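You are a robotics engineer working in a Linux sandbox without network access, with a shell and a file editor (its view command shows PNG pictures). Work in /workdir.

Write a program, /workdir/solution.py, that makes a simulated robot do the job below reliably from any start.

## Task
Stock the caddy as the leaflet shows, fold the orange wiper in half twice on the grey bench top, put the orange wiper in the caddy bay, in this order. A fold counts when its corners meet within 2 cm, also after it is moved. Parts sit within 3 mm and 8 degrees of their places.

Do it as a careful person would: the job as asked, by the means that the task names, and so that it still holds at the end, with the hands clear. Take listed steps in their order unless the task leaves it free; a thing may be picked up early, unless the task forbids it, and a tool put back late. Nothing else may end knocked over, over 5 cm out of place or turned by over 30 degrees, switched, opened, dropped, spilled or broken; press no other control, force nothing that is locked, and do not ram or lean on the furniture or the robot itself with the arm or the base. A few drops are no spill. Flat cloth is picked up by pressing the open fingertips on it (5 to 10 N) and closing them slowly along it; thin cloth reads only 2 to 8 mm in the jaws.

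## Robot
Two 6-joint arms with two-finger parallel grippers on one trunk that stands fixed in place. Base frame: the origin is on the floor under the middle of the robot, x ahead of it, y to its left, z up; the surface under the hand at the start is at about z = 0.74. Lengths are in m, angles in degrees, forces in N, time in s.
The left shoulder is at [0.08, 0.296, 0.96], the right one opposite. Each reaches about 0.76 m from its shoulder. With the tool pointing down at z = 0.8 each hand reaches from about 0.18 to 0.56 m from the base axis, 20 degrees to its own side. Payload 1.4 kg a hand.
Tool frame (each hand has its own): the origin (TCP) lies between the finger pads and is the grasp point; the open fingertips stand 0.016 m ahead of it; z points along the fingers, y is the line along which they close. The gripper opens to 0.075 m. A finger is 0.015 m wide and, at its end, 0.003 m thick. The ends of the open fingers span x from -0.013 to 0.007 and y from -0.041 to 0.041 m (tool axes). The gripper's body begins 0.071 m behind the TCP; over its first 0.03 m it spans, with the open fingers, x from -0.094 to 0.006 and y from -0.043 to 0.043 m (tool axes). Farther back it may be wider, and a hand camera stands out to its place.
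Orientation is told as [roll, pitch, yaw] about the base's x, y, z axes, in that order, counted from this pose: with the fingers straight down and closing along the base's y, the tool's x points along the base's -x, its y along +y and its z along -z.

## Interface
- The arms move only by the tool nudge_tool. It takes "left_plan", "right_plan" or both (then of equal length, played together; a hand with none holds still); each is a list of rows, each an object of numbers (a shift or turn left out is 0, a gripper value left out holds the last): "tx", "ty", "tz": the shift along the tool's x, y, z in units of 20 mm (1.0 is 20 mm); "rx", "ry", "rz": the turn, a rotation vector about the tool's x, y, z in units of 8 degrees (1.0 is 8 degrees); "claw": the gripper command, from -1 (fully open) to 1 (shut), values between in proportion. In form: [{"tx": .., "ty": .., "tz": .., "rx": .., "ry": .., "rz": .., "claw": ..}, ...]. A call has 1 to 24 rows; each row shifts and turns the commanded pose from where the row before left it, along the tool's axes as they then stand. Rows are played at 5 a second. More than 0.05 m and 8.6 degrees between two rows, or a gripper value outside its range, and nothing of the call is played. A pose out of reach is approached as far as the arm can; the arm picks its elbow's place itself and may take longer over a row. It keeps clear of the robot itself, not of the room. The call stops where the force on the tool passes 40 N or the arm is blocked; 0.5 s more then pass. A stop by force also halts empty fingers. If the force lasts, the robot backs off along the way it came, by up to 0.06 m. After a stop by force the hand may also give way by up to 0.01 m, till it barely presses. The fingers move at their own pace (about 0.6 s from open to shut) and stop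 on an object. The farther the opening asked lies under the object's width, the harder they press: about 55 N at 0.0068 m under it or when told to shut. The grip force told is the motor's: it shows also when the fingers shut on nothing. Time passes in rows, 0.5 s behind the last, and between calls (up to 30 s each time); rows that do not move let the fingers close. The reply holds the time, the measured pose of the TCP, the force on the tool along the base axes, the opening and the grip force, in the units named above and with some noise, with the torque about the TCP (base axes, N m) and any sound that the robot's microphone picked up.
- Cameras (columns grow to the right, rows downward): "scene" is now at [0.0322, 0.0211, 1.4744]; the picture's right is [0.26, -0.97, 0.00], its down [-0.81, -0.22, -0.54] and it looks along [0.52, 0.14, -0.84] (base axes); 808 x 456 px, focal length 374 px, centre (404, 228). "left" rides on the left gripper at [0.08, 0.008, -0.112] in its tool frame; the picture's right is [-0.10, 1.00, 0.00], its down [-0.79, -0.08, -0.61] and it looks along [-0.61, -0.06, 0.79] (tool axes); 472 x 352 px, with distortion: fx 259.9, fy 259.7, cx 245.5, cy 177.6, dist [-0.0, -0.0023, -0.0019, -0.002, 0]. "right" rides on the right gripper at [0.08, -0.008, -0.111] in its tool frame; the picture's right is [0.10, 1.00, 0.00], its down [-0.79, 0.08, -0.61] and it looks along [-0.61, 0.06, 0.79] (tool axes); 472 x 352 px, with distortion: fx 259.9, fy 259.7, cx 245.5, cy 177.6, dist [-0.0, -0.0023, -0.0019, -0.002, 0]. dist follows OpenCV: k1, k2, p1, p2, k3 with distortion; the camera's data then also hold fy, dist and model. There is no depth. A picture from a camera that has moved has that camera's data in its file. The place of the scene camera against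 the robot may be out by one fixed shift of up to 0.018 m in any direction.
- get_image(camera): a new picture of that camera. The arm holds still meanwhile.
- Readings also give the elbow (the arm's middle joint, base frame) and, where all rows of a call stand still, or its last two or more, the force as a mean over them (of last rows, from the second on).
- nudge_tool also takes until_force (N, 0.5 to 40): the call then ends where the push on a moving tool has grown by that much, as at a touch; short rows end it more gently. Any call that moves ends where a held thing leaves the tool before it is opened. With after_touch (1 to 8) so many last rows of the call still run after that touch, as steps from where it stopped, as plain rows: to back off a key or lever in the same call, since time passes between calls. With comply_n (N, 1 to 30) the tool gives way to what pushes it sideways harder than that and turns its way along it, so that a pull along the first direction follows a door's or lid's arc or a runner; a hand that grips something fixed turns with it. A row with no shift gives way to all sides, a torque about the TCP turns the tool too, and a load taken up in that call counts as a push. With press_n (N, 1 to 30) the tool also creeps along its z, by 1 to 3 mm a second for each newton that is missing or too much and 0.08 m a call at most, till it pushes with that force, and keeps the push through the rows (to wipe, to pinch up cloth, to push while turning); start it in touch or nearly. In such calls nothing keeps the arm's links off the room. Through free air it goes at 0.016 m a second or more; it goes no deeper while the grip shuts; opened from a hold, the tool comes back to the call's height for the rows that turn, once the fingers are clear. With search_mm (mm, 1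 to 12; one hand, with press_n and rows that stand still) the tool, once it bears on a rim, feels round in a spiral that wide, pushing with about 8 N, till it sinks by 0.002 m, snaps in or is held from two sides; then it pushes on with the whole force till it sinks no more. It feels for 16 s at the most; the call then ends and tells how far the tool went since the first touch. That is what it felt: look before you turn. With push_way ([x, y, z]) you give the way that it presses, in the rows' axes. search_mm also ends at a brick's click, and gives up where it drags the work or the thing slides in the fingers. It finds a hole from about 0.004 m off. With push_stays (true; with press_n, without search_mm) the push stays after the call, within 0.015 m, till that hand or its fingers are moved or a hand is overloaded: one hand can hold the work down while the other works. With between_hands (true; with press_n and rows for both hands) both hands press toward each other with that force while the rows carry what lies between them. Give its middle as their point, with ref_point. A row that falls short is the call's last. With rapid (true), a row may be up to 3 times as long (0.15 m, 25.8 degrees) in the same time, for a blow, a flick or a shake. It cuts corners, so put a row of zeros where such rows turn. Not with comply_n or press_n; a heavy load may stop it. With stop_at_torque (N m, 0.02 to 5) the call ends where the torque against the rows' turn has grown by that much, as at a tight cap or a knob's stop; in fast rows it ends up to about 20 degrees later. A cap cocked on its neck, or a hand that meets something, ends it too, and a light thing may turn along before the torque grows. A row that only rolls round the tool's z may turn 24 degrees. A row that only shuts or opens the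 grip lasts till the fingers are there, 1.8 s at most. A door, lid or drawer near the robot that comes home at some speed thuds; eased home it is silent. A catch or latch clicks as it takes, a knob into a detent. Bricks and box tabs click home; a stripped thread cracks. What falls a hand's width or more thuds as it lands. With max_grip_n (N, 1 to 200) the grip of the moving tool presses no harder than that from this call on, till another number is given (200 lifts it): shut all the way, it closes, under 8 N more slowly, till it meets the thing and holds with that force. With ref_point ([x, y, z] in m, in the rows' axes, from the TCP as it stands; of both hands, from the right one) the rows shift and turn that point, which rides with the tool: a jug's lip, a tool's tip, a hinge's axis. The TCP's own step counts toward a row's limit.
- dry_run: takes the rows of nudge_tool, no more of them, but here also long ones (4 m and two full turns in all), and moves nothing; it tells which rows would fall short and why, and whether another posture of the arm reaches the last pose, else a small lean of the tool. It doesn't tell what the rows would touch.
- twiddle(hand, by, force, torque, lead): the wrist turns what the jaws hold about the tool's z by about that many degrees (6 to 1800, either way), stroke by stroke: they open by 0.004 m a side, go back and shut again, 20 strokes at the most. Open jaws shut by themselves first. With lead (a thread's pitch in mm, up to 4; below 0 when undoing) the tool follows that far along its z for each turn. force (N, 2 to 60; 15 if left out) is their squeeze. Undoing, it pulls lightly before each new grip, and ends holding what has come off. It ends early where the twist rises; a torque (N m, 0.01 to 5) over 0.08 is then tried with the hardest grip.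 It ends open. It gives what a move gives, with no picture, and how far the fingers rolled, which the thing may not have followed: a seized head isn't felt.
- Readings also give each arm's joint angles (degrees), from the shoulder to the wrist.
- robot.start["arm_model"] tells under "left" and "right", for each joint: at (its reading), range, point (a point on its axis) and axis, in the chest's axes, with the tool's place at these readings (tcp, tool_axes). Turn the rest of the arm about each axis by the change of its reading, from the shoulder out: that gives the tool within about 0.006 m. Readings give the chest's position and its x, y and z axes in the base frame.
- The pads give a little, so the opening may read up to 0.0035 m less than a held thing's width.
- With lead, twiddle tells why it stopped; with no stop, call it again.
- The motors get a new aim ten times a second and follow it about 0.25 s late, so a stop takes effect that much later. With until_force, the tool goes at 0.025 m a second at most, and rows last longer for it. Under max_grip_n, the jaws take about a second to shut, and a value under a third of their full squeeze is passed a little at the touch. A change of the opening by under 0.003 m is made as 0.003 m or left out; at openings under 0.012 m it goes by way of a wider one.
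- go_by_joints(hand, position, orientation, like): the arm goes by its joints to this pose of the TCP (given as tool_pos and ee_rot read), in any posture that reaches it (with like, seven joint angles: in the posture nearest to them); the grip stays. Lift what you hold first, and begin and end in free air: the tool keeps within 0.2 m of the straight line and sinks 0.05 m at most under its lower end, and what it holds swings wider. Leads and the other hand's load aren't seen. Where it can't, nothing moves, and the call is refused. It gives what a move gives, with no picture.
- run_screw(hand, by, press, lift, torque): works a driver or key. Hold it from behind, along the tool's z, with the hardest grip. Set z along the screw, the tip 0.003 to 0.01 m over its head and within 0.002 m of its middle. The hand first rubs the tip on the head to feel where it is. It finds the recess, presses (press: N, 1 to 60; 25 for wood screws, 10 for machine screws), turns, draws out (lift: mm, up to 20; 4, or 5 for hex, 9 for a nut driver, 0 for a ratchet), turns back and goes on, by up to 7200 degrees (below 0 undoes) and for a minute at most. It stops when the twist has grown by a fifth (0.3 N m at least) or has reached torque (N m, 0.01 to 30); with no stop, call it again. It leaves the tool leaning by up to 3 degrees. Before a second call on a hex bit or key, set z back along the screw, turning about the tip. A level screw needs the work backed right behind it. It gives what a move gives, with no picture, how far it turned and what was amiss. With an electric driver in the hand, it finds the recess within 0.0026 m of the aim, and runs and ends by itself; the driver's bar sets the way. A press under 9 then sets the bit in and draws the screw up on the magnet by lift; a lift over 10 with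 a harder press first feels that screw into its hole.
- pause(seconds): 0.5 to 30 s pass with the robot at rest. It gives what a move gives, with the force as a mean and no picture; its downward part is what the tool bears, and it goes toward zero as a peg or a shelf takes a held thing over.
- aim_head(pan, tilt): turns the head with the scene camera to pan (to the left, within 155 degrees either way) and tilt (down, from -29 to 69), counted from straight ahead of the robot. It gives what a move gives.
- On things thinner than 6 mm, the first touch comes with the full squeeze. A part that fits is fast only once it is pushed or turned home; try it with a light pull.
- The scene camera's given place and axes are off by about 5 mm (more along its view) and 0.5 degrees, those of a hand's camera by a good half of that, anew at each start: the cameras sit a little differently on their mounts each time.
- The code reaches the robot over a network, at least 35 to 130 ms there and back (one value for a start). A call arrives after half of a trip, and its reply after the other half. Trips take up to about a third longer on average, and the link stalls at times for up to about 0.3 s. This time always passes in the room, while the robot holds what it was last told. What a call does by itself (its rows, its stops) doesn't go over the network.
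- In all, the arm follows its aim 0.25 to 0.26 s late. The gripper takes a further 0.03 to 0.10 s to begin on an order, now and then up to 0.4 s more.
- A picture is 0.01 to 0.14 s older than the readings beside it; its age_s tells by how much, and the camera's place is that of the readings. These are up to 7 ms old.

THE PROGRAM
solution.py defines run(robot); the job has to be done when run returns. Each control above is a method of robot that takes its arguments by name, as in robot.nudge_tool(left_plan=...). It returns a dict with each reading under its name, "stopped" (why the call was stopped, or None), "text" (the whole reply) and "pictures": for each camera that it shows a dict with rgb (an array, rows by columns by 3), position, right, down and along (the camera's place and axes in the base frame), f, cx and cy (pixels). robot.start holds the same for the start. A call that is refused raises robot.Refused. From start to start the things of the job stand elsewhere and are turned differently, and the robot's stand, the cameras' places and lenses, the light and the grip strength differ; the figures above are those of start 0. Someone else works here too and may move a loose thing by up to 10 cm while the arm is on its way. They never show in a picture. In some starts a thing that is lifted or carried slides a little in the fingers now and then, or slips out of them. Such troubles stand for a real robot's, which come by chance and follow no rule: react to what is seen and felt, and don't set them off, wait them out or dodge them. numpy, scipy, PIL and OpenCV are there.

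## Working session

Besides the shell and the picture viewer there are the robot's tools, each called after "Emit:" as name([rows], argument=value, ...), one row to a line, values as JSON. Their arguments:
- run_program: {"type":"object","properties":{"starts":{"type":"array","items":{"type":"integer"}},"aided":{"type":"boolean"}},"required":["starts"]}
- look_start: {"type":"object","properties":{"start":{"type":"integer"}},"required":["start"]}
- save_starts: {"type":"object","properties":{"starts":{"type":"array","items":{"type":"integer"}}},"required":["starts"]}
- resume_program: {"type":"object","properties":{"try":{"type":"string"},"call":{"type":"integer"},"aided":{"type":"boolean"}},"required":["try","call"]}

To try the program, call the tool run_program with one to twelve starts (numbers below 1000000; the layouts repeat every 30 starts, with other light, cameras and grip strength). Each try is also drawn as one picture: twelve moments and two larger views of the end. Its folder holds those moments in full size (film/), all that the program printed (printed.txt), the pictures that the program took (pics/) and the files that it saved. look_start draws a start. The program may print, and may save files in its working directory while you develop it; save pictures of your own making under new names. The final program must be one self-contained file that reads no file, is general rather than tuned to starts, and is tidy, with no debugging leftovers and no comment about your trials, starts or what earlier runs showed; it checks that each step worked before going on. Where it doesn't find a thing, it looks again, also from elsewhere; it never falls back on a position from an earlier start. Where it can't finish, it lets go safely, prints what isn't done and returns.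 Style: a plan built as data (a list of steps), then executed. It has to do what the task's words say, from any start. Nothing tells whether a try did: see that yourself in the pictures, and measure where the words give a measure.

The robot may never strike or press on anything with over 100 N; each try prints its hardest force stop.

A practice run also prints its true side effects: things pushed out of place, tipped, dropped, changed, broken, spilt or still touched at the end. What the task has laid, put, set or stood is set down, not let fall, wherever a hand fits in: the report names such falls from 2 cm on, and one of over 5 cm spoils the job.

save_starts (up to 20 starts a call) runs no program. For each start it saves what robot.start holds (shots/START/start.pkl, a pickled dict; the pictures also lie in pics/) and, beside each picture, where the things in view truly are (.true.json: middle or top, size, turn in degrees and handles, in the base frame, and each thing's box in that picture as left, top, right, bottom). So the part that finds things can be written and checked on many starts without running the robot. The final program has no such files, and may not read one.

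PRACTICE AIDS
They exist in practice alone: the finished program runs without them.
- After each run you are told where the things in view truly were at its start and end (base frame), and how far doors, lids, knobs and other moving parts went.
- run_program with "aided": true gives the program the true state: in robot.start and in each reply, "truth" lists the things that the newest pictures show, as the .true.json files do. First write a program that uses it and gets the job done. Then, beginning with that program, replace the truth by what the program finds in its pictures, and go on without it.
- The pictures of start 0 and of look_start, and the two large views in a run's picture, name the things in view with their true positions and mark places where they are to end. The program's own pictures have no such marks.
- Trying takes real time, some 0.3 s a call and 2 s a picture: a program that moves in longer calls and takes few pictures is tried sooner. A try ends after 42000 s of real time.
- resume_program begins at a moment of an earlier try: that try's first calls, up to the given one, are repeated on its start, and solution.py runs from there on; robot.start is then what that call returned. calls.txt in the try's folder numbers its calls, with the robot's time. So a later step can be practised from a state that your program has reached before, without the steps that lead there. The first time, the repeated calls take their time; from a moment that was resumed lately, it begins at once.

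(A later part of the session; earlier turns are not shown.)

View /workdir/view/v.png

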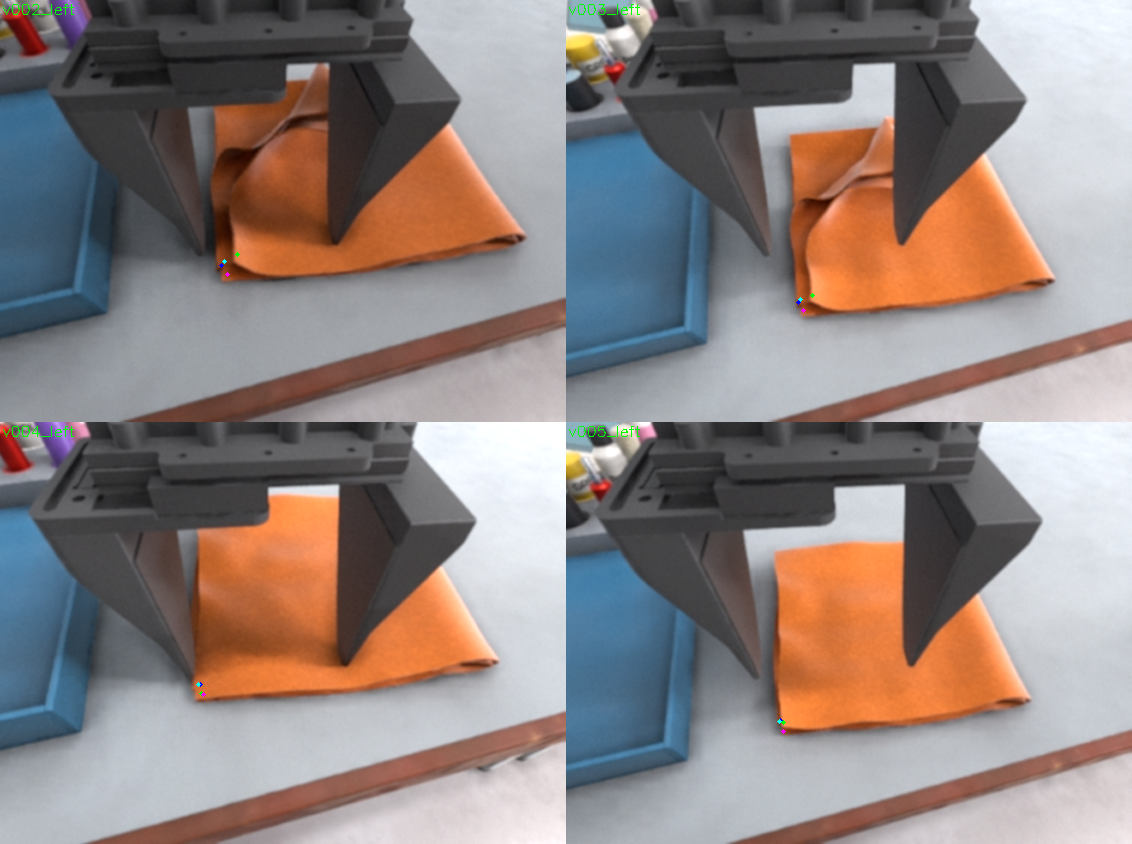

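```bash
cd /workdir/dev; sed -n 1,199p src/40_room.py | grep -n "" | sed -n 1,199p | cut -d: -f2- | awk '/^def (turning|follow|deviations|settle_ways|bend|crowding|nearest_way|way_for)|^class Room/{p=1} /^def (find_room|find_leaflet|travel|find_bench)/{p=0} p' | head -130; cat mock.py | head -30
```

```text
class Room:
    """The arms, and what stands on and around the bench."""

    arms: dict
    caddy: np.ndarray
    front: float
    wall: float
    leaflet: np.ndarray
    parts: dict = field(default_factory=dict)
    held: Part = None
    last_hold: np.ndarray = field(default_factory=lambda: at_height(arm_root(PART_HAND) + 0.15 * level(0), BENCH_Z))
    just_surveyed: bool = True
    troubled: bool = False
    wiper: "Outline" = None
    goes: list = field(default_factory=list)
    trailed: float = None
    lowest: dict = field(default_factory=dict)

    def shift_caddy(self, caddy):
        self.caddy = caddy
        self.parts |= {kind: replace(part, foot=kind.seat(caddy).foot) for kind, part in self.parts.items() if part.seated}

    def floor(self, points):
        """The height of what lies under points: the bench, the bay's floor or the rest of the caddy."""
        local = carry(np.linalg.inv(self.caddy), points)[..., :2]
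        in_bay, on_caddy = (np.abs(local - BAY_MIDDLE[:2]) < BAY_HALF).all(-1), (np.abs(local) < CADDY_HALF).all(-1)
        return np.select([in_bay, on_caddy], [BAY_Z, DECK_Z], BENCH_Z)

    def distance(self, points, but=None):
        """How far points are from everything other than the bench top."""
        local = carry(np.linalg.inv(self.caddy), points)
        outer = box_distance(local, np.r_[-CADDY_HALF, 0], np.r_[CADDY_HALF, RIM_Z])
        bay = box_distance(local - BAY_MIDDLE, (-BAY_HALF, -BAY_HALF, 0), (BAY_HALF, BAY_HALF, 2))
        gaps = [np.maximum(outer, -bay), self.wall - points[..., 1], box_distance(points, *TRUNK),
                box_distance(carry(np.linalg.inv(self.leaflet), points), *LEAFLET_BOX)]
        return np.min(gaps + [part.distance(points) for kind, part in self.parts.items() if kind != but], 0)

    def clearance(self, balls, but=None):
        """The least gap that balls leave; the fingers' small ones may come down to the bench."""
        middles, radii = balls
        above = np.where(radii > 0.0075, middles[..., 2] - BENCH_Z, np.inf)
        return (np.minimum(self.distance(middles, but), above) - radii).min(-1)


def crowding(gaps, wanted):
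    """A cost that is nothing at the wanted gap and steep toward no gap."""
    return 30 * (np.maximum(wanted - gaps, 0) / wanted) ** 2 + 300 * (gaps < 0.15 * wanted)


def plan_track(room, hand, wishes, others, opening, free_end, berth, stiffness):
    """Poses that keep the wished fingertip places, turned as little as reach and clearance need.

    The first wish is where the hand is; others lists the other arm's balls at each wish.
    stiffness tells how much a turn about each of the base's axes counts.
    """
    arm, balls = room.arms[hand], [balls_at(hand, wish, opening) for wish in wishes[1:]]
    if (all(arm.reaches(wish[:3, 3], wish[:3, :3], 0.012 + 0.016 * free_end) for wish in wishes[1:])
            and min(map(room.clearance, balls)) > 0.02 + berth and min(map(balls_apart, balls, others[1:])) > 0.035 + 2 * berth):
        return wishes[1:]
    turns = Rotation.from_rotvec(TWEAKS, degrees=True).as_matrix()
    changes = cdist(TWEAKS, TWEAKS, "sqeuclidean") / 20**2
    sizes = TWEAKS**2 @ stiffness / 35**2
    total, layers = np.where(sizes > 0, np.inf, 0), []
    for wish, beside in zip(wishes[1:], others[1:]):
        axes = turns @ wish[:3, :3]
        points = tip_of(wish) - tip_in(axes)
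        fits, spare = arm.reaches(points, axes), arm.leeway(points, axes)[0]
        costs = sizes + 2000 + 5000 * np.maximum(0.012 - spare, 0)
        if fits.any():
            balls = arm_balls(hand, points[fits], axes[fits], opening)
            costs[fits] = (sizes[fits] + crowding(room.clearance(balls), 0.02 + berth)
                           + crowding(balls_apart(balls, beside) - 0.01, 0.025 + 2 * berth))
        through = total[:, None] + changes
        layers.append((through.argmin(0), points, axes))
        total = through.min(0) + costs
    choice, track = (total + 300 * np.maximum(0.028 - spare, 0)).argmin() if free_end else sizes.argmin(), []
    dbg('track', hand, len(wishes), round(total[choice], 1))  #dbg
    for before, points, axes in reversed(layers):
        track.insert(0, pose_of(points[choice], axes[choice]))
        choice = before[choice]
    return track


def plan_tracks(rig, room, wishes, jaws, *how):
    """Tracks for one hand or both through equally many wished poses."""
    count = len(next(iter(wishes.values())))
    tracks = {hand: [arm.pose] + list(wishes.get(hand, [arm.pose] * count)) for hand, arm in rig.arms.items()}
    for hand in wishes:
        beside = [balls_at(other(hand), pose) for pose in tracks[other(hand)]]
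        widest = max(rig.arms[hand].opening, jaws.get(hand, 0))
        tracks[hand][1:] = plan_track(room, hand, tracks[hand], beside, widest, *how)
    balls = {hand: [balls_at(hand, pose, rig.arms[hand].opening) for pose in track] for hand, track in tracks.items()}
    for gaps in [list(map(balls_apart, *balls.values()))] + [list(map(room.clearance, balls[hand])) for hand in wishes]:
        if min(gaps) < min(gaps[0] - 0.003, 0.0):
            dbg('gaps', np.round(gaps, 3))  #dbg
            raise Trouble("there is no free way for the arms")
    return {hand: tracks[hand][1:] for hand in wishes}


def follow(rig, room, wishes, free_end=True, stiffness=(1, 1, 1), **options):
    """Take hands through wished poses; where the robot refuses a posture, go on with a wider berth."""
    for berth in (0.0, 0.015, 0.03):
        tracks = plan_tracks(rig, room, wishes, options.get("jaws", {}), free_end, berth, stiffness)
        stopped = rig.move(tracks, **options)
        if stopped != "out of reach":
            break
        done = np.argmin(sum(cdist([tip_of(pose) for pose in way], [tip_of(rig.arms[hand].pose)])
                             for hand, way in wishes.items()))
        wishes = {hand: way[done:] for hand, way in wishes.items()}
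    if stopped or max(gap(rig.arms[hand].pose, track[-1])[0] for hand, track in tracks.items()) > 0.045:
        raise Trouble(f"a move was cut short ({stopped or 'out of reach'})")


def heading_for(hand, pose):
    """The tool's heading if it were stood upright, counted from the way that its arm points."""
    x, z = pose[:3, 0], pose[:3, 2]
    radial = heading_of(pose[:3, 3] - arm_root(hand))
    return radial + wrapped(heading_of(-x - x[2] / (1 - z[2]) * (z - UP)) - radial)


def turning(hand, start, end, share):
    """Axes part of the way between two poses, going round by the side that the wrist allows."""
    first, last = heading_for(hand, start), heading_for(hand, end)
    untwisted = blend(start @ turn_about_z(first), end @ turn_about_z(last), share)
    return (untwisted @ turn_about_z(-first - share * (last - first)))[:3, :3]


def tip_in(axes):
    """The point between the fingertips' rear edges, at the height of their lowest point, from the TCP."""
    return axes @ (FINGER_END + [0.007, 0, 0]) - UP * 0.015 * np.maximum(axes[..., 2:, 0], 0)
from lib import *
import lib
class MockRig(Rig):
    def __init__(s):
        s.arms={h:Arm(h) for h in SIDE}; s.log=[]
        for h,a in s.arms.items(): a.force=np.zeros(3); a.opening=0.003; s.put(h,park_pose(h))
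    def put(s,h,g): a=s.arms[h]; a.angles=a.aim=joints_at(h,g); a.read=pose_at(h,a.aim)
    def play(s,ways,*a,**k):
        for goals in zip(*ways.values()):
            for h,g in zip(ways,goals): s.put(h,g)
            s.log.append({h:a.read for h,a in s.arms.items()})
    def look(s,c): pass
def desc(p):
    z=p[:3,2]; return f"tip{np.round(tip_of(p),2)} hd{heading_of(-p[:3,0]):.0f} tilt{np.degrees(np.arccos(-z[2])):.0f}>{heading_of(z):.0f}"
def report(rig,room,every=3):
    worst=[9,9,9]
    for i,l in enumerate(rig.log):
        b={h:balls_at(h,p,0.01) for h,p in l.items()}; sp=[solve_arm(h,p[:3,3],p[:3,:3])[1] for h,p in l.items()]; cl=[room.clearance(b[h]) for h in l]; g=balls_apart(*b.values()); worst=np.minimum(worst,[min(sp),min(cl),g])
        if (every and (i%every==0 or i==len(rig.log)-1)) or (i%2==0 and (min(sp)<0.005 or min(cl)<0.004 or g<0.014)): print(i,'|'.join(desc(p)+f" sp{s:.3f} cl{c:.3f}" for p,s,c in zip(l.values(),sp,cl)),f"gap{g:.3f}")
    print('rows',len(rig.log),'worst spare,clear,gap',worst); rig.log=[]
lib.W=lambda *a:None
class FakeOutline:
    def __init__(s,x0,x1,y0,y1):
        P=np.array([[x0,y0,WIPER_Z],[x1,y0,WIPER_Z],[x1,y1,WIPER_Z],[x0,y1,WIPER_Z]]); s.points=P; s.middle=P.mean(0)
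        s.corners=[Corner(P[i],unit(np.array([P[(i+1)%4]-P[i],P[i-1]-P[i]])),np.array([.3,.3]),0) for i in range(4)]
    farthest=Outline.farthest
class Echo:
    def __init__(s,v): pass
    def corner_near(s,p): return Corner(p,None,None,0)
def quiet(keep=('chosen',)):
```

```bash
cd /workdir/dev; cp -r src src_bak201; cat ed.py; grep -n "WIPER_SIDE\|HALF_SIDE" src/*.py | grep -v "^src/66" | cut -c1-170; grep -n "lowest\|ply_corners\|Spoilt\|in_turns" src/*.py | grep -v "^src/66" | cut -c1-150; sed -n '/^class Rig/,$p' src/10_arm.py
```

```text
def sub(f,a,b,n=1):
    f='src/'+f if '/' not in f else f
    s=open(f).read(); assert a in s,(f,a); open(f,'w').write(s.replace(a,b) if n==0 else s.replace(a,b,n))
def between(f,a,b,new):
    f='src/'+f if '/' not in f else f
    s=open(f).read(); i=s.index(a); j=s.index(b,i) if b else len(s); open(f,'w').write(s[:i]+new+s[j:])
W,H,S,F,R,ST,SV='60_wiper.py','62_handling.py','64_spreading.py','66_folding.py','90_run.py','50_stocking.py','45_survey.py'
src/60_wiper.py:3:WIPER_SIDE = 0.292
src/64_spreading.py:5:DIAGONAL = WIPER_SIDE * np.sqrt(2)
src/64_spreading.py:163:    is_open = outline.area > 0.62 * WIPER_SIDE**2 and near.length > 0.19 and (len(goes) < 5 or "unfold" in goes[-5:])
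src/00_head.py:30:class Spoilt(Trouble):
src/10_arm.py:80:def lowest_of(pose):
src/10_arm.py:81:    """The height of the open hand's lowest point."""
src/10_arm.py:167:        lowest, highest = JOINT_RANGE[:, 0] + np.maximum(self.errors[:6], 0), JOINT_RANGE[:, 1] + np.minimum(self.errors[:6], 0)
src/10_arm.py:168:        return spare, np.minimum(angles - lowest, highest - angles).min(-1)
src/10_arm.py:293:            floor = min(lowest_of(arm.read), lowest_of(last))
src/10_arm.py:294:            ways[hand] = [shifted(pose, UP * max(0, floor - lowest_of(pose))) for pose in way] + [last]
src/40_room.py:60:    lowest: dict = field(default_factory=dict)
src/40_room.py:172:    """The point between the fingertips' rear edges, at the height of their lowest point, from the TCP."""
src/60_wiper.py:156:def ply_corners(view, corner, ways):
class Rig:
    """The robot, moved and read in corrected poses."""

    def __init__(self, robot):
        self.robot = robot
        self.arms = {hand: Arm(hand) for hand in SIDE}
        self.scene_error = np.eye(4)
        self.take(robot.start)
        for arm in self.arms.values():
            arm.rebase(arm.lag)

    def take(self, reply, ways=None):
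        self.time = reply["time"]
        for hand, arm in self.arms.items():
            arm.take(reply, (ways or {}).get(hand, ()))
        return reply

    def play(self, ways, openings=None, forces=None, rest=0, touching=False, **options):
        """Take hands through equally many poses as read; tells why it stopped, if it did.

        openings and forces hold, for some of the hands, one value for each pose. The next move
        makes up for what a hand has fallen short by, unless it presses or may be touching something.
        """
        openings, forces = openings or {}, forces or {}
        steps = {hand: list(self.arms[hand].steps(way, forces.get(hand, [None] * len(way)))) for hand, way in ways.items()}
        plans, lasts = {hand: [] for hand in ways}, [self.arms[hand].command for hand in ways]
        for index, commands in enumerate(zip(*([command for _, _, command in each] for each in steps.values()))):
            for hand, last, poses in zip(ways, lasts, spread(lasts, commands, 0.049, 8.5)):
                jaws = {"claw": claw_for(openings[hand][index])} if hand in openings else {}
                plans[hand] += [{**row_between(*pair), **jaws} for pair in zip([last] + poses, poses)]
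            lasts = commands
        before = {hand: self.arms[hand].angles for hand in ways}
        total = len(next(iter(plans.values()))) + rest
        for part in np.array_split(np.arange(total), -(-total // 24)):
            rows = {f"{hand}_plan": [(plan + [{}] * rest)[k] for k in part] for hand, plan in plans.items()}
            reply = self.robot.nudge_tool(**rows, **options)
            stopped = reply["stopped"] or ("out of reach" if "out of reach" in reply["text"] else None)
            if stopped:
                break
        self.take(reply, {hand: [aim for aim, _, _ in each] for hand, each in steps.items() if not stopped})
        for hand, each in steps.items():
            arm = self.arms[hand]
            arm.aim, arm.lag, arm.command = each[-1]
            dbg_move(self, hand, reply, options)  #dbg
            if stopped:
                arm.rebase(np.zeros(6))
            elif hand not in forces and not touching:
                moved = (np.abs(arm.angles - before[hand]) > 0.1) & (np.abs(arm.lag) >= FRICTION)
                lag = np.clip(joints_at(hand, arm.command) - arm.angles, -1.6 * FRICTION, 1.6 * FRICTION)
                arm.rebase(lag + 0.25 * moved * (np.sign(arm.lag) * FRICTION - lag))
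        return stopped

    def glide(self, ways, step=0.038, jaws=None, **options):
        """Take hands through equally many poses as read, in steps of a length; jaws tells their openings."""
        fine = {hand: [pose_at(hand, self.arms[hand].aim)] for hand in ways}
        for goals in zip(*ways.values()):
            for hand, poses in zip(ways, spread([each[-1] for each in fine.values()], goals, step, min(7.0, 400 * step))):
                fine[hand] += poses
        openings = {hand: [opening] * len(fine[hand]) for hand, opening in (jaws or {}).items()}
        return self.play({hand: poses[1:] for hand, poses in fine.items()}, openings, **options)

    def move(self, ways, **options):
        return self.glide({hand: [self.arms[hand].as_read(pose) for pose in way] for hand, way in ways.items()},
                          **options)

    def shift(self, shifts, **options):
        return self.move({hand: [shifted(self.arms[hand].pose, by)] for hand, by in shifts.items()}, **options)

    def settle(self, poses, within=0.001, tries=3, **options):
        """Move hands to poses, and again where they have come to rest beside them."""
        for _ in range(tries):
            off = {hand: [pose] for hand, pose in poses.items()
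                   if (np.array(gap(self.arms[hand].pose, pose)) > (within, 0.7)).any()}
            if off:
                halves = {hand: [blend(self.arms[hand].pose, way[0], 0.6)] + way for hand, way in off.items()}
                self.move(halves, **options)

    def press(self, ways, forces, openings=None, **options):
        """Take hands through poses in touch with something, one row each, while they press with forces."""
        return self.play({hand: [self.arms[hand].as_read(pose) for pose in way] for hand, way in ways.items()},
                         openings, forces, **options)

    def swing(self, goals, **options):
        """Take hands to poses by turning their joints evenly, never sinking below both ends."""
        ways = {}
        for hand, goal in goals.items():
            arm = self.arms[hand]
            last = arm.as_read(goal)
            way = [pose_at(hand, arm.aim + share * (joints_at(hand, last) - arm.aim)) for share in (0.25, 0.5, 0.75)]
            floor = min(lowest_of(arm.read), lowest_of(last))
            ways[hand] = [shifted(pose, UP * max(0, floor - lowest_of(pose))) for pose in way] + [last]
        return self.glide(ways, **options)

    def look(self, camera):
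        view = View(self.robot.get_image(camera=camera)["pictures"][camera])
        if camera == "scene":
            view.pose = view.given @ self.scene_error
        else:
            arm = self.arms[camera]
            view.read, view.slack, view.tool, view.opening = arm.read, arm.slack, arm.pose, arm.opening
            view.pose = arm.error_at(arm.read) @ view.given @ arm.camera_error
        view.arms_in_view = [arm.balls for hand, arm in self.arms.items() if hand != camera]
        dbg_view(self, camera, view)  #dbg
        return view
```

```bash
cd /workdir/dev; cat w2.py; for r in 168 170; do python3 w2.py $r | cut -c1-170; done
```

```text
import sys,re,glob,numpy as np
for pat in sys.argv[1:]:
  for R in sorted(glob.glob(f'../runs/{pat}_*')):
    go=None; flat=None
    for l in open(R+'/log.txt'):
        m=re.match(r'\[\d+s c(\d+) t([\d.]+)\] (.*)',l)
        if not m: continue
        x=m[3]
        if x.startswith('RESULT') and x.split()[1] in('drawback','turnover','unfold','reopen'): go=x.split()[1]
        if x.startswith('# spread'): 
            if 'view' in x: area,view=x.split()[2],x.split()[-1]
        if x.startswith('wiper flat'): flat=np.array(eval(re.search(r'\[\[.*?\]\]',x)[0])); top=x.split(']] ')[1].split()[1]; ch=None
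        if x.startswith('closed ['): op=x[7:]
        if x.startswith('ST fold1') and flat is not None:
            c=flat; near=np.argsort(c[:,0])[:2]; far=np.argsort(c[:,0])[2:]; nl,nr=sorted(near,key=lambda k:-c[k,1]); fl,fr=sorted(far,key=lambda k:-c[k,1]); d=lambda a,b:round(1e3*np.linalg.norm(c[a]-c[b]))
            print(R[8:].replace('_start',':'),'v'+view,go and go[:4],round(float(area)/0.09,2),top[3:],'l',d(nl,fl),'r',d(nr,fr),'n',d(nl,nr),'f',d(fl,fr),x[9:]); flat=None
168:0 v32 draw 0.84 58 l 204 r 259 n 293 f 296 L (59,-10,2) R (61,-2,11)
168:1 v42 unfo 0.84 7 l 236 r 265 n 293 f 281 L (-224,-7,5) R (-242,-27,-4)
168:1 v42 unfo 0.84 71 l 224 r 244 n 295 f 276 L (1,-6,7) R (-12,-8,2)
168:10 v21 unfo 0.9 58 l 273 r 294 n 292 f 267 L (1,-20,16) R (28,-20,0)
168:10 v113 unfo 0.87 62 l 282 r 273 n 272 f 268 L (29,0,9) R (25,13,2)
168:15 v42 unfo 0.88 67 l 278 r 268 n 278 f 257 L (30,20,7) R (-2,14,0)
168:15 v100 unfo 0.83 72 l 222 r 249 n 290 f 287 L (26,8,7) R (14,19,1)
168:2 v23 unfo 0.9 66 l 282 r 236 n 294 f 271 L (10,15,-15) R (28,-1,-1)
168:2 v73 unfo 0.82 69 l 270 r 277 n 252 f 249 L (14,15,-6) R (30,2,-4)
168:22 v40 draw 0.86 57 l 248 r 274 n 268 f 283 L (46,3,4) R (55,5,2)
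168:3 v37 draw 0.8 6 l 198 r 201 n 287 f 287 L (44,-11,4) R (27,-2,4)
168:3 v100 turn 0.8 61 l 201 r 208 n 281 f 277 L (-3,-26,13) R (28,-19,-7)
168:5 v42 draw 0.86 62 l 279 r 227 n 294 f 293 L (-243,10,2) R (-224,8,-15)
168:6 v29 turn 0.85 58 l 192 r 242 n 289 f 278 L (18,-9,-3) R (28,-6,3)
168:6 v79 turn 0.81 69 l 209 r 207 n 285 f 276 L (-203,37,-13) R (-173,21,-6)
168:6 v90 draw 0.9 56 l 264 r 278 n 273 f 285 L (18,14,-13) R (29,16,-2)
168:9 v134 unfo 0.96 53 l 296 r 282 n 297 f 291 L (27,8,0) R (4,8,-3)
170:0 v23 draw 0.81 67 l 258 r 226 n 259 f 289 L (30,-9,7) R (70,25,-8)
170:0 v122 unfo 0.84 74 l 264 r 247 n 279 f 267 L (19,0,1) R (41,7,2)
170:1 v23 unfo 0.85 67 l 258 r 262 n 285 f 268 L (39,32,-11) R (-8,19,-13)
170:1 v152 unfo 0.87 67 l 256 r 258 n 281 f 277 L (53,-13,8) R (21,-7,-3)
170:10 v24 unfo 0.88 66 l 260 r 284 n 294 f 272 L (24,14,-9) R (15,10,2)
170:10 v97 unfo 0.87 59 l 261 r 290 n 290 f 262 L (22,0,7) R (27,-1,5)
170:15 v39 draw 0.97 68 l 291 r 258 n 285 f 279 L (29,-20,2) R (49,-17,-9)
170:15 v114 turn 0.92 64 l 272 r 275 n 271 f 295 L (-6,-5,0) R (2,1,12)
170:2 v37 draw 0.95 56 l 291 r 280 n 286 f 286 L (28,-7,13) R (31,-2,11)
170:2 v121 unfo 0.8 73 l 246 r 268 n 293 f 260 L (23,-8,5) R (30,-6,9)
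170:22 v97 turn 0.79 58 l 216 r 187 n 277 f 263 L (-23,17,8) R (27,3,2)
170:25 v29 turn 0.8 59 l 221 r 201 n 277 f 288 L (20,5,7) R (0,18,1)
170:25 v91 unfo 0.85 69 l 258 r 237 n 287 f 270 L (19,-10,-3) R (26,0,3)
170:3 v31 draw 0.89 6 l 269 r 265 n 289 f 287 L (13,-14,8) R (34,-12,1)
170:3 v88 unfo 0.85 66 l 269 r 270 n 275 f 274 L (32,-22,8) R (44,-4,3)
170:5 v29 turn 0.82 58 l 220 r 234 n 283 f 276 L (24,-13,5) R (47,-11,5)
170:6 v40 draw 0.79 67 l 235 r 218 n 290 f 285 L (32,-5,2) R (16,-20,1)
170:6 v97 unfo 0.91 58 l 287 r 259 n 294 f 271 L (28,-12,4) R (18,-22,-11)
170:8 v65 draw 0.79 7 l 246 r 219 n 267 f 278 L (17,-11,-15) R (78,4,3)
170:9 v20 unfo 0.9 64 l 293 r 263 n 297 f 282 L (27,-2,2) R (28,-2,1)
170:9 v92 unfo 0.92 55 l 289 r 289 n 292 f 259 L (27,1,5) R (26,1,7)
```

```bash
cd /workdir/dev; python3 w2.py 196 197 | cut -c1-170; cat al.py | head -30; python3 al.py 197 | cut -c1-210 | head -40
```

```text
197:0 v81 turn 0.87 67 l 189 r 284 n 283 f 291 L (-3,-30,2) R (46,-24,4)
197:0 v157 unfo 0.88 69 l 279 r 255 n 293 f 241 L (34,-4,2) R (28,-4,16)
197:1 v169 draw 0.88 56 l 241 r 275 n 290 f 293 L (22,5,-9) R (29,5,5)
197:2 v89 draw 0.82 65 l 242 r 263 n 278 f 289 L (36,7,5) R (34,14,1)
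197:2 v182 turn 0.8 59 l 180 r 207 n 284 f 280 L (-27,4,9) R (30,1,18)
197:22 v94 unfo 0.9 56 l 288 r 281 n 290 f 275 L (26,-3,-2) R (26,2,17)
197:22 v180 unfo 0.9 54 l 277 r 289 n 286 f 264 L (38,-5,4) R (28,3,2)
197:25 v180 draw 0.87 56 l 271 r 266 n 285 f 280 L (30,-16,10) R (20,-15,-1)
197:26 v87 unfo 0.91 59 l 285 r 277 n 294 f 280 L (23,-3,5) R (30,0,0)
197:26 v170 unfo 0.88 65 l 274 r 254 n 273 f 279 L (15,2,-1) R (22,22,2)
197:3 v96 unfo 0.91 56 l 287 r 280 n 299 f 281 L (38,-3,-1) R (30,0,3)
197:3 v145 unfo 0.91 6 l 287 r 278 n 282 f 288 L (28,-7,-6) R (28,-7,5)
197:4 v125 draw 0.95 63 l 283 r 283 n 276 f 272 L (13,14,-17) R (39,20,17)
197:4 v182 draw 0.87 57 l 261 r 251 n 269 f 285 L (51,-17,22) R (22,3,0)
197:5 v109 unfo 0.9 68 l 275 r 275 n 248 f 249 L (35,-20,3) R (9,-22,-21)
197:5 v164 turn 0.79 67 l 216 r 191 n 280 f 255 L (24,12,8) R (38,6,13)
197:6 v118 unfo 0.95 54 l 284 r 274 n 278 f 280 L (28,10,0) R (-2,15,-2)
197:6 v201 draw 0.89 66 l 290 r 244 n 289 f 285 L (28,-4,12) R (35,4,11)
197:8 v119 turn 0.82 61 l 189 r 200 n 287 f 276 L (4,-17,20) R (28,-18,5)
import sys,re,glob
for R in sorted(glob.glob(f'../runs/{sys.argv[1]}_*')):
    buf=[]; p=None
    for l in open(R+'/log.txt'):
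        m=re.match(r'\[\d+s c(\d+) t([\d.]+)\] (.*)',l)
        if not m: continue
        x=m[3]
        if x.startswith('PLIES'):
            f=lambda k:''.join(h if e!='False' and max(abs(int(v)) for v in e[1:-1].split(','))>7 else '' for h,e in zip('LR',re.findall(k+r' (\S+)',x)))
            p='v'+x.split()[1]+('!t'+f('toperr') if f('toperr') else '')+('!l'+f('lowerr') if f('lowerr') else '')
        if x.startswith('ST look') and p: buf.append(p+' '+re.sub(r'[LR] ','',x[8:]).replace(') (','|').strip('()')); p=None
        if x.startswith('RESULT'):
            if x.split()[1]=='align' and buf: print(R[17:],' > '.join(buf),x.split()[2][0])
            buf=[]
0 v88 -3,-30,2|46,-24,4 > v92!tL 12,-26,3|-8,6,2 F
0 v95!tL 12,-26,3|-8,6,2 > v99!tL 35,8,0|-7,38,3 > v103 0,12,6|-1,18,6 > v107 -4,-6,4|1,4,6 T
0 v164 34,-4,2|28,-4,16 > v168 -2,-9,7|-8,8,6 T
1 v176!lL 22,5,-9|29,5,5 > v180 -6,-16,-4|11,9,6 > v184 4,3,-2|-9,18,1 > v188!tL -14,-34,-8|-2,8,5 F
1 v191!tL -14,-34,-8|-2,8,5 > v195!tLR!lLR -38,-25,-10|15,-16,7 > v199!tLR!lL -69,-55,-12|45,-12,8 F
1 v202!tL!lL -69,-55,-12|45,-12,8 F
2 v96 36,7,5|34,14,1 > v100 -11,-6,10|-12,8,-4 > v104 -5,-9,9|9,2,1 > v108 -5,-6,9|1,12,-1 T
2 v189!tL!lL -27,4,9|30,1,18 > v193!lL 1,2,4|4,8,11 > v197!tL!lL -21,-9,3|-2,3,9 > v201!tL!lL 3,2,5|4,2,9 > v205!tL!lL -21,-17,6|-1,3,6 F
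2 v208!lL -21,-17,6|-1,3,6 > v212!lL 3,3,6|11,11,6 > v216!lL -9,-12,0|1,7,7 > v220 2,-9,5|5,8,3 > v224!tL -15,-9,3|9,12,7 T
22 v101 26,-3,-2|26,2,17 > v105!tR 0,-7,1|-6,18,13 > v109!tR!lR 3,-11,3|-27,13,12 > v113!tR -1,-3,4|-30,22,13 > v117 0,-9,2|-4,7,15 T
22 v187 38,-5,4|28,3,2 > v191 5,-20,4|-5,14,4 > v195 3,-3,8|-2,8,6 T
25 v187!tL!lR 30,-16,10|20,-15,-1 > v191!tR 3,-8,19|-16,43,-5 > v195!tR -18,-19,9|-4,38,2 F
25 v198 -18,-19,9|-4,38,2 F
25 v201!tR -18,-19,9|-4,38,2 F
26 v94 23,-3,5|30,0,0 > v98 -2,-14,2|-2,7,0 > v102 0,-5,3|4,6,1 T
26 v177!tR 15,2,-1|22,22,2 > v181!tR 1,-6,3|8,32,4 > v185 1,-8,5|10,14,6 > v189 -4,-8,5|5,14,2 T
3 v103!tL 38,-3,-1|30,0,3 > v107 26,-5,1|-3,5,5 > v111 29,43,0|-8,12,7 F
3 v114!tL 29,43,0|-8,12,7 > v118!tL!lL 26,51,10|-8,-2,3 F
3 v152 28,-7,-6|28,-7,5 > v156 4,-5,4|-9,13,0 > v160!tR 3,-9,1|2,7,2 T
4 v132!lL 13,14,-17|39,20,17 > v136!lL -13,-7,-12|5,12,18 > v140!tR!lL 12,10,-18|13,14,20 F
4 v143!lL 12,10,-18|13,14,20 > v147!tL!lL -13,-53,-18|-1,9,18 > v151!tL!lL -10,-14,-2|16,11,15 > v155!tLR!lL 5,-21,-12|12,14,14 F
4 v158!tLR!lL 5,-21,-12|12,14,14 > v162!tLR!lL -22,-36,-3|17,31,-2 > v166!tL!lL 4,0,1|-2,20,3 F
4 v189!tLR 51,-17,22|22,3,0 > v193!tR!lR 46,1,19|-18,17,0 F
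4 v196!tR!lR 46,1,19|-18,17,0 > v200!tR 5,-6,20|-33,54,4 F
4 v203!tR!lR 5,-6,20|-33,54,4 > v207!lR 0,-15,20|-13,7,1 > v211!tR 0,-9,19|3,7,2 > v215!tR 9,-5,20|-1,13,1 T
5 v116!tL!lR 35,-20,3|9,-22,-21 > v120!tLR!lR 13,-9,15|-31,-1,-8 F
5 v123!tLR!lR 13,-9,15|-31,-1,-8 > v127!tLR!lR 5,-12,15|-69,33,-21 F
5 v173 24,12,8|38,6,13 > v177!tR -1,-20,16|2,22,19 > v181!tR -3,-6,12|3,19,19 T
6 v125 28,10,0|-2,15,-2 > v129 -7,-6,1|-2,10,0 T
6 v208!tL 28,-4,12|35,4,11 > v212!tLR!lR -10,-10,10|-11,9,6 > v216!tR!lR -8,-6,5|-10,36,8 > v220!tR 2,-5,3|1,48,16 F
6 v223 2,-5,3|1,48,16 > v227!tR 1,-8,2|6,14,6 > v231!tR 4,6,3|9,3,5 > v235!tR!lR -3,-8,1|31,-19,10 > v239!tR!lR 0,-15,3|23,-51,2 F
8 v126 4,-17,20|28,-18,5 > v130!tR -3,-8,17|-2,14,5 > v134!tR -2,-11,19|-8,43,4 T
```

```bash
cd /workdir/dev; cat > go.py <<'E'
import sys,re,glob,numpy as np,collections
S=collections.defaultdict(list)
for pat in sys.argv[1:]:
  for R in sorted(glob.glob(f'../runs/{pat}_*')):
    t0=0; prev='-'; area=0; seq=[]
    for l in open(R+'/log.txt'):
        m=re.match(r'\[\d+s c(\d+) t([\d.]+)\] (.*)',l)
        if not m: continue
        x=m[3]
        if x.startswith('# spread') and 'view' in x: area=float(x.split()[2])/0.09
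        if x.startswith('TROUBLE'): area=-1
        if x.startswith('RESULT'):
            g,ok=x.split()[1],x.split()[-1]=='True'; t=float(m[2])
            if g in('drawback','turnover','unfold','reopen','fetch'): S[g].append((t-t0,area,ok,prev)); seq.append(f'{g[0]}{area*100:.0f}'+'!'*ok if area>0 else g[0]+'X')
            elif g in('fold1','fold2','stow','align','iron1','iron2','bay'): seq.append(g[0].upper()+g[-1]+'-+'[ok]); S[g].append((t-t0,0,ok,prev))
            t0=t; prev=g
    print(R[8:].replace('_start',':'),' '.join(seq))
for g,v in S.items(): print(g,len(v),'t',round(np.mean([a[0] for a in v])),'ok',sum(a[2] for a in v),'ok&.87',sum(a[2] and a[1]>=.87 for a in v),'.87',sum(a[1]>=.87 for a in v),'trouble',sum(a[1]<0 for a in v))
E
python3 go.py 197
```

```text
197:0 u89 t87! F1+ An- An+ F2+ Sw+ By- By- By- f24 u88! F1+ An+ F2+ Sw+ By+
197:1 u46 u69 t61 t56 u87 t72 d88! F1+ An- An- An-
197:2 u90 d82! F1+ An+ F2- u48 u90 t80! F1+ An- An+ F2+
197:22 u90! F1+ An+ F2+ u90! F1+ An+ F2+ Sw+ By+
197:25 u40 u89 t80 d89 d79 t68 u84 d87! F1+ An- An- An-
197:26 u91! F1+ An+ F2+ Sw+ By- By- By- f19 u88! F1+ An+ F2+ Sw+ By-
197:3 u41 u91! F1+ An- An- u91! F1+ An+ F2+ u89!
197:4 u56 u73 t69 t76 d95! F1+ An- An- An- r59 d87! F1+ An- An- An+ F2+ Sw+ By+
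197:5 u77 d89 u90! F1+ An- An- uX u77 t79! F1+ An+ F2+ Sw+ By- By+
197:6 u95! F1+ An+ F2+ u88 d89! F1+ An- An-
197:7 u40 u40 u75 t73 dX u69
197:8 u94 t82! F1+ An+ F2+ Sw+ By- By- By- f35 uX
unfold 33 t 187 ok 10 ok&.87 10 .87 17 trouble 2
turnover 12 t 35 ok 4 ok&.87 1 .87 1 trouble 0
fold1 19 t 37 ok 19 ok&.87 0 .87 0 trouble 0
align 32 t 62 ok 13 ok&.87 0 .87 0 trouble 0
fold2 13 t 30 ok 12 ok&.87 0 .87 0 trouble 0
stow 8 t 32 ok 8 ok&.87 0 .87 0 trouble 0
bay 15 t 56 ok 4 ok&.87 0 .87 0 trouble 0
fetch 3 t 35 ok 0 ok&.87 0 .87 0 trouble 0
drawback 10 t 42 ok 6 ok&.87 5 .87 7 trouble 1
reopen 1 t 33 ok 0 ok&.87 0 .87 0 trouble 0
```

```bash
cd /workdir/dev; cat > e.py <<'E'
from ed import *
between(F,'HALF_SIDE = ','# For a number of plies','''HALF_SIDE = 0.148
TAUT = 0.003
''')
sub(F,'4: (0.06, 0.0065, 5.0)','4: (0.04, 0.0065, 5.0)')
between(F,'BARED = ','# Stations of a held edge','''BARED = Chart((-0.02, -0.024), (-0.005, -0.015), 0.002)
''')
between(F,'# Stretches of the ways over','@dataclass','''# Stretches of the way over the second fold, each with the hand's roll, turn and lean at its end.
FLIPPING = [([(0.26, 0.05), (0.23, 0.088), (0.173, 0.11), (0.121, 0.1)], (-35, -30, 15)),
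            ([(0.072, 0.067)], (-50, -25, 10)),
            ([(0.043, 0.04), (0.025, 0.026), (0.016, 0.014)], (-60, 0, 0))]
# Stations of the crease on its way into the bay: how far it is left of the bay's middle, and how high.
INTO_BAY = [(-0.24, 0.075), (-0.16, 0.085), (-0.08, 0.085), (-0.02, 0.06), (0.02, 0.035), (0.04, 0.012)]
END_GAP, CREEP = 0.03, 0.004
CORNER_OPENING, STROKE = 0.036, 0.066


''')
sub(F,'np.minimum(HALF_SIDE - np.abs(along), inward)','np.minimum(WIPER_SIDE / 2 - np.abs(along), inward)')
sub(F,'corner + HALF_SIDE * hem.inward - 0.014 * level(0) for','corner + HALF_SIDE * hem.inward for')
sub(F,'outline.area > 0.83 * WIPER_SIDE**2','outline.area > 0.915 * WIPER_SIDE**2')
between(F,'def lies_halved','def lies_in_bay','''def lies_halved(rig, room, outline, within=0.03):
    return bool(outline.misfit(HALF_SIDE, 2 * HALF_SIDE) < within and Hem.near(outline).length > 1.5 * HALF_SIDE)


def lies_stacked(rig, room, outline, within=0.04):
    return outline.misfit(HALF_SIDE, HALF_SIDE) < within


''')
sub(F,'    room.lowest, room.goes = {}, []\n','    room.goes = []\n')
between(F,'def move_corners','def in_turns','''def corner_strokes(hem, hands, inset=0.0):
    """Pinches to be opened along a hem: the inner fingertip pins the plies while the outer one glides out to the corner."""
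    outs = {hand: -SIDE[hand] * hem.along for hand in hands}
    return {hand: [Pinch(hem.corners[hand] + 0.016 * hem.inward - (inset + STROKE / 2) * out + 0.001 * UP, out, STROKE,
                         -out * STROKE / 2, hem.inward, rise=0.0012, weight=5.0)] for hand, out in outs.items()}


''')
between(F,'def sight_plies','def reopen','''def top_outline(room, outline):
    """The folded cloth's outline at the height of its upper plies."""
    return Outline(outline.view, z=room.floor(outline.middle) + 0.003)


def smooth_corners(rig, room, outline, hands):
    """Stroke curls and ripples out of the folded cloth's near corners."""
    hem, openings = Hem.near(top_outline(room, outline)), line(0.003, STROKE, 12)
    for inset in (0.0, 0.008):
        for holds in in_turns(rig, room, corner_strokes(hem, hands, inset)):
            hover_over(rig, room, holds, 0.035, 0.003)
            weights = {hand: hold.pinch.weight for hand, hold in holds.items()}
            misses = touch_down(rig, {hand: hold.pose(0) for hand, hold in holds.items()}, weights)
            rig.press({hand: [shifted(hold.pose(each), misses[hand]) for each in openings] for hand, hold in holds.items()},
                      {hand: [3 * hold.pinch.way - weights[hand] * UP] * len(openings) for hand, hold in holds.items()},
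                      dict.fromkeys(holds, openings))
            lift_off(rig, weights, 0.035)
            [rig.look(hand) for hand in holds]; ST('ironed')  #dbg


def sight_plies(rig, room, outline, hands):
    """For the folded cloth's near corners: the top ply's corner and the outline's tip, from close by."""
    hem, found = Hem.near(top_outline(room, outline)), {}
    for holds in in_turns(rig, room, corner_pleats(hem, {hand: hem.corners[hand] for hand in hands})):
        hover_over(rig, room, holds, 0.045, FULL_OPENING)
        found |= {hand: ply_corners(rig.look(hand), hem.corners[hand], hem.ways(hand)) for hand in holds}
    dbg_plies(hem, found, outline)  #dbg
    return found


def corners_meet(rig, room, outline, hands, within):
    return all(np.linalg.norm(tip - top) < within for top, tip in sight_plies(rig, room, outline, hands).values())


def halves_match(rig, room, outline):
    return corners_meet(rig, room, outline, SIDE, 0.02) and lies_halved(rig, room, outline, 0.02)


def quarters_match(rig, room, outline):
    return corners_meet(rig, room, outline, ["right"], 0.03) and lies_stacked(rig, room, outline, 0.03)


''')
sub(F,'sight_plies(rig, room, outline, SIDE, 2)','sight_plies(rig, room, outline, SIDE)')
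between(F,'def stays_behind',None,'''def stays_behind(view, edge):
    """Whether a ply still lies on the bench beside the fingers that have gathered an edge."""
    places = at_height(tip_of(view.tool), edge.middle[2]) + BARED.points(0)[..., :2] @ [edge.along, edge.inward]
    dbg_behind(view, places)  #dbg
    return view.sample(view.project(places), wiper_cover(view)).mean() > 0.4


def take_edge(rig, room, edge, inset, plies):
    """Gather all plies of an edge with the right hand, at an inset from its near corner; tells the hold and the edge as seen."""
    park(rig, room, ["left"])
    pinch = gather(edge.corners["left"] + inset * edge.along, edge.inward, edge.along, plies)
    holds = choose_holds(room, {"right": [pinch]}, rig.arms["left"].balls)
    hover_over(rig, room, holds, 0.04)
    seen = sight_corner(rig, "right", edge)
    ST('taking')  #dbg
    return close_on(rig, {"right": holds["right"].moved(pose_of(seen.middle - edge.middle))})["right"], seen


def fold_second(rig, room, outline):
    """Take the doubled cloth's left end and bring it over onto the right one."""
    goal = side_edge(outline, "right")
    hold, edge = take_edge(rig, room, side_edge(outline, "left"), END_GAP, 2)
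    if stays_behind(rig.look("right"), edge):
        back = hold.pinch.at(0) - 0.01 * edge.inward + np.outer([0.025, 0.012], UP)
        lead_wiper(rig, room, {"right": back}, {"right": rolled(hold.axes, 30)}, stiffness=hinged(edge.along))
        slip_off(rig, "right", 0.035)
        raise Trouble("the fingers did not catch both plies")
    inset = (hold.pinch.at(0) - edge.corners["left"]) @ edge.along
    for stations, angles in FLIPPING:
        track = goal.corners["left"] + (inset + CREEP) * goal.along + np.array(stations) @ [goal.inward, UP]
        lead_wiper(rig, room, {"right": track}, {"right": rolled(hold.axes, *angles)}, stiffness=hinged(goal.along), step=0.02, rest=2)
        if stations is not FLIPPING[-1][0]:
            goal = sight_corner(rig, "right", goal, 0.03)
    rig.settle({"right": at_tip(track[-1], rig.arms["right"].pose[:3, :3])}, within=0.003, tries=1)
    dbg('aims', goal.corners["left"], track[-1], tips(rig))  #dbg
    slip_off(rig, "right", 0.016)


def stow_wiper(rig, room, outline):
    """Take the folded cloth by the middle of its crease and draw it over the rim into the bay, with its corners trailing."""
    crease = side_edge(top_outline(room, outline), "left")
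    hold, crease = take_edge(rig, room, crease, crease.length / 2 + 0.003, 4)
    start, (ahead, left, _) = hold.pinch.at(0), room.caddy[:3, :3].T
    stations = at_height(carry(room.caddy, BAY_MIDDLE), BAY_Z) + np.array(INTO_BAY) @ [left, UP]
    track = [start + 0.06 * UP, *(each for each in stations[:-2] if (each - start) @ left > 0.03), *stations[-2:]]
    axes = rolled(hold.axes, 15, heading_of(ahead) - heading_of(crease.along))
    lead_wiper(rig, room, {"right": track}, {"right": axes}, np.minimum(line(0, 3, len(track)), 1), stiffness=hinged(ahead), step=0.02)
    rig.look('scene'); ST('down')  #dbg
    rig.shift({"right": 0.004 * left}, jaws={"right": 0.016}, rest=2)
    rig.shift({"right": 0.024 * left + 0.006 * UP}, step=0.01)
    rig.shift({"right": 0.05 * UP})
''')
sub('40_room.py','    lowest: dict = field(default_factory=dict)\n','')
between(R,'    match_two, match_four','    stocking = ','''    smooth_both, smooth_right = partial(smooth_corners, hands=SIDE), partial(smooth_corners, hands=["right"])
''')
between(R,'        wiper_step("fold the wiper in half"','    ]\n','''        wiper_step("fold the wiper in half", fold_first, lies_halved, tries=20, back_to=spreading, vital=True),
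        wiper_step("smooth the first fold", smooth_both, halves_match, tries=20, back_to=spreading),
        wiper_step("fold the wiper in half again", fold_second, lies_stacked, tries=12, back_to=spreading, vital=True),
        wiper_step("smooth the second fold", smooth_right, quarters_match, tries=12, back_to=spreading),
        wiper_step("put the wiper into the bay", stow_wiper, lies_in_bay, tries=12, back_to=spreading, vital=True),
        wiper_step("smooth the wiper in the bay", smooth_right, quarters_match, tries=8, back_to=spreading),
''')
f='./dbg.py'
between(f,'def order_corners','def fmt','''def order_corners(c):
    """ids of the true corners from the bottom of the stack to its top"""
    near=np.argsort(c[:,0])[:2]; far=np.argsort(c[:,0])[2:]; nl,nr=sorted(near,key=lambda k:-c[k,1]); fl,fr=sorted(far,key=lambda k:-c[k,1]); _D.ids=[fr,nr,nl,fl]
''')
sub(f,"'L',fmt(c[1]-c[0]),'R',fmt(c[2]-c[3])","'L',fmt(c[2]-c[3]),'R',fmt(c[1]-c[0])")
between(f,'def dbg_plies','def dbg_behind','''def dbg_plies(hem,seen,outline):
    c=W('_'); n=_D.n-len(seen)
    dbg('PLIES',n,*[f'{h[0]} {fmt((s[1]-s[0])[:2])}' for h,s in seen.items()]); ST('look')
    dbg_save('plies',tag=_D.tag,hem=hem.corners,seen=seen,all=None if c is None or not hasattr(_D,'ids') else c[_D.ids],views={h:n+k for k,h in enumerate(seen)},scene=outline.view.n)
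''')
between(f,'_TAGS=','from scipy',"_TAGS={'spread the wiper out':'spread','fold the wiper in half':'fold1','smooth the first fold':'iron1','fold the wiper in half again':'fold2','smooth the second fold':'iron2','put the wiper into the bay':'stow','smooth the wiper in the bay':'bay'}\n")
sub('./X.py','(fl,nl,nr,fr)','(fr,nr,nl,fl)')
E
python3 e.py; python3 build.py; cat > t_m.py <<'E'
from mock import *
import sys
lib.ST=lambda *a:None; lib.dbg=lambda *a:print('   ',*a) if a[0] in('track',) and a[-1]>30 or a[0]=='chosen' and a[1]>8 else None
class O:
    def __init__(s,x0,x1,y0,y1,z): s.frame=np.array([[x0,y0,z],[x1,y0,z],[x1,y1,z],[x0,y1,z]]); s.middle=s.frame.mean(0)
lib.top_outline=lambda room,o:o; lib.sight_corner=lambda rig,h,e,d=0:e; lib.stays_behind=lambda *a:False
for cx,cy in [(.348,.055),(.398,.055),(.398,.105),(.448,.055),(.448,.105),(.448,.155),(.448,.205),(.498,.055),(.498,.105),(.498,.155)]:
    rig=MockRig(); caddy=caddy_pose(cx,cy,0); room=dev_room(caddy,rig.arms); c=working_corner(room)+[0,-0.015,0]; print(cx,cy)
    for name,f in [('iron1',lambda:smooth_corners(rig,room,O(c[0],c[0]+.149,c[1]-.298,c[1],c[2]),SIDE)),('fold2',lambda:fold_second(rig,room,O(c[0],c[0]+.149,c[1]-.298,c[1],c[2]))),('stow',lambda:stow_wiper(rig,room,O(c[0],c[0]+.149,c[1]-.298,c[1]-.149,c[2]))),('bay',lambda:smooth_corners(rig,room,O(cx-.125,cx+.024,cy-.07,cy+.079,BAY_Z+.003),['right']))]:
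        try: f()
        except Trouble as e: print(' ',name,'TROUBLE',e)
        L=[l['right'] for l in rig.log]; low=min(L[len(L)*3//4:],key=lambda p:tip_of(p)[2]) if L else None
        print(' ',name,low is not None and desc(low),'minsp %.3f cl %.3f'%(min([solve_arm('right',p[:3,3],p[:3,:3])[1] for p in L]+[9]),min([room.clearance(balls_at('right',p,0.016)) for p in L]+[9]))); park(rig,room); rig.log=[]
E
time python3 t_m.py 2>&1 | cut -c1-150 | head -90
```

```text
0.348 0.055
  iron1 TROUBLE the hands cannot take the wiper where it lies
  iron1 False minsp 9.000 cl 9.000
  fold2 tip[ 0.31 -0.38  0.76] hd-0 tilt60>90 minsp 0.063 cl 0.021
  stow tip[0.3  0.1  0.76] hd0 tilt5>87 minsp 0.030 cl 0.015
  bay tip[0.24 0.03 0.75] hd-0 tilt15>-178 minsp 0.057 cl 0.014
0.398 0.055
  iron1 TROUBLE the hands cannot take the wiper where it lies
  iron1 False minsp 9.000 cl 9.000
  fold2 tip[ 0.31 -0.38  0.76] hd-0 tilt60>90 minsp 0.063 cl 0.021
  stow tip[0.35 0.1  0.76] hd0 tilt5>86 minsp 0.000 cl 0.015
  bay tip[0.29 0.03 0.75] hd-0 tilt1>-67 minsp 0.063 cl 0.027
0.398 0.105
  iron1 tip[ 0.29 -0.3   0.74] hd-0 tilt1>-76 minsp 0.143 cl 0.029
  fold2 tip[ 0.31 -0.33  0.76] hd-0 tilt60>90 minsp 0.098 cl 0.021
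  stow tip[0.35 0.15 0.76] hd0 tilt16>89 minsp 0.000 cl 0.016
  bay tip[0.29 0.08 0.75] hd-0 tilt1>-64 minsp 0.022 cl 0.027
0.448 0.055
  iron1 TROUBLE the hands cannot take the wiper where it lies
  iron1 False minsp 9.000 cl 9.000
  fold2 tip[ 0.31 -0.38  0.76] hd-0 tilt60>90 minsp 0.063 cl 0.021
  stow tip[0.4  0.1  0.76] hd0 tilt26>89 minsp 0.027 cl 0.017
  bay tip[0.34 0.03 0.75] hd-0 tilt1>-63 minsp 0.031 cl 0.036
0.448 0.105
  iron1 tip[ 0.29 -0.3   0.74] hd-0 tilt1>-76 minsp 0.143 cl 0.029
  fold2 tip[ 0.31 -0.33  0.76] hd-0 tilt60>90 minsp 0.098 cl 0.021
  stow tip[0.4  0.15 0.76] hd-3 tilt28>68 minsp 0.025 cl 0.017
  bay tip[0.34 0.08 0.75] hd0 tilt10>-4 minsp 0.012 cl 0.031
0.448 0.155
  iron1 tip[ 0.29 -0.27  0.74] hd-0 tilt1>-74 minsp 0.142 cl 0.029
  fold2 tip[ 0.31 -0.3   0.76] hd-0 tilt60>90 minsp 0.086 cl 0.021
  stow tip[0.4  0.2  0.76] hd-4 tilt37>74 minsp 0.023 cl 0.018
  bay tip[0.34 0.13 0.75] hd0 tilt30>-1 minsp 0.017 cl 0.022
0.448 0.205
  iron1 tip[ 0.29 -0.27  0.74] hd-0 tilt1>-74 minsp 0.142 cl 0.029
  fold2 tip[ 0.31 -0.3   0.76] hd-0 tilt60>90 minsp 0.086 cl 0.021
  stow tip[0.4  0.25 0.76] hd-5 tilt47>77 minsp 0.015 cl 0.019
    chosen 18.0 [(0, 50, array([0.339, 0.168]))]
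    chosen 26.8 [(0, 55, array([0.339, 0.176]))]
  bay tip[0.34 0.18 0.75] hd1 tilt55>-0 minsp 0.017 cl 0.006
0.498 0.055
  iron1 tip[ 0.34 -0.32  0.74] hd-1 tilt11>-156 minsp 0.109 cl 0.038
  fold2 tip[ 0.36 -0.38  0.76] hd-0 tilt50>90 minsp 0.057 cl 0.034
  stow tip[0.45 0.1  0.76] hd-3 tilt28>68 minsp 0.013 cl 0.017
  bay tip[0.39 0.03 0.75] hd0 tilt5>-8 minsp 0.012 cl 0.034
0.498 0.105
  iron1 tip[ 0.34 -0.3   0.75] hd-0 tilt15>-175 minsp 0.113 cl 0.038
  fold2 tip[ 0.36 -0.33  0.76] hd-0 tilt60>90 minsp 0.062 cl 0.022
  stow tip[0.45 0.15 0.76] hd-4 tilt37>74 minsp 0.013 cl 0.018
  bay tip[0.39 0.08 0.75] hd0 tilt21>-2 minsp 0.017 cl 0.024
0.498 0.155
  iron1 tip[ 0.34 -0.27  0.75] hd-0 tilt15>-176 minsp 0.097 cl 0.034
  fold2 tip[ 0.36 -0.3   0.76] hd-0 tilt60>90 minsp 0.054 cl 0.021
  stow tip[0.45 0.2  0.76] hd-5 tilt47>77 minsp 0.013 cl 0.019
  bay tip[0.39 0.13 0.75] hd0 tilt35>-1 minsp 0.012 cl 0.020
real	0m30.660s
user	0m26.194s
sys	0m0.882s
```

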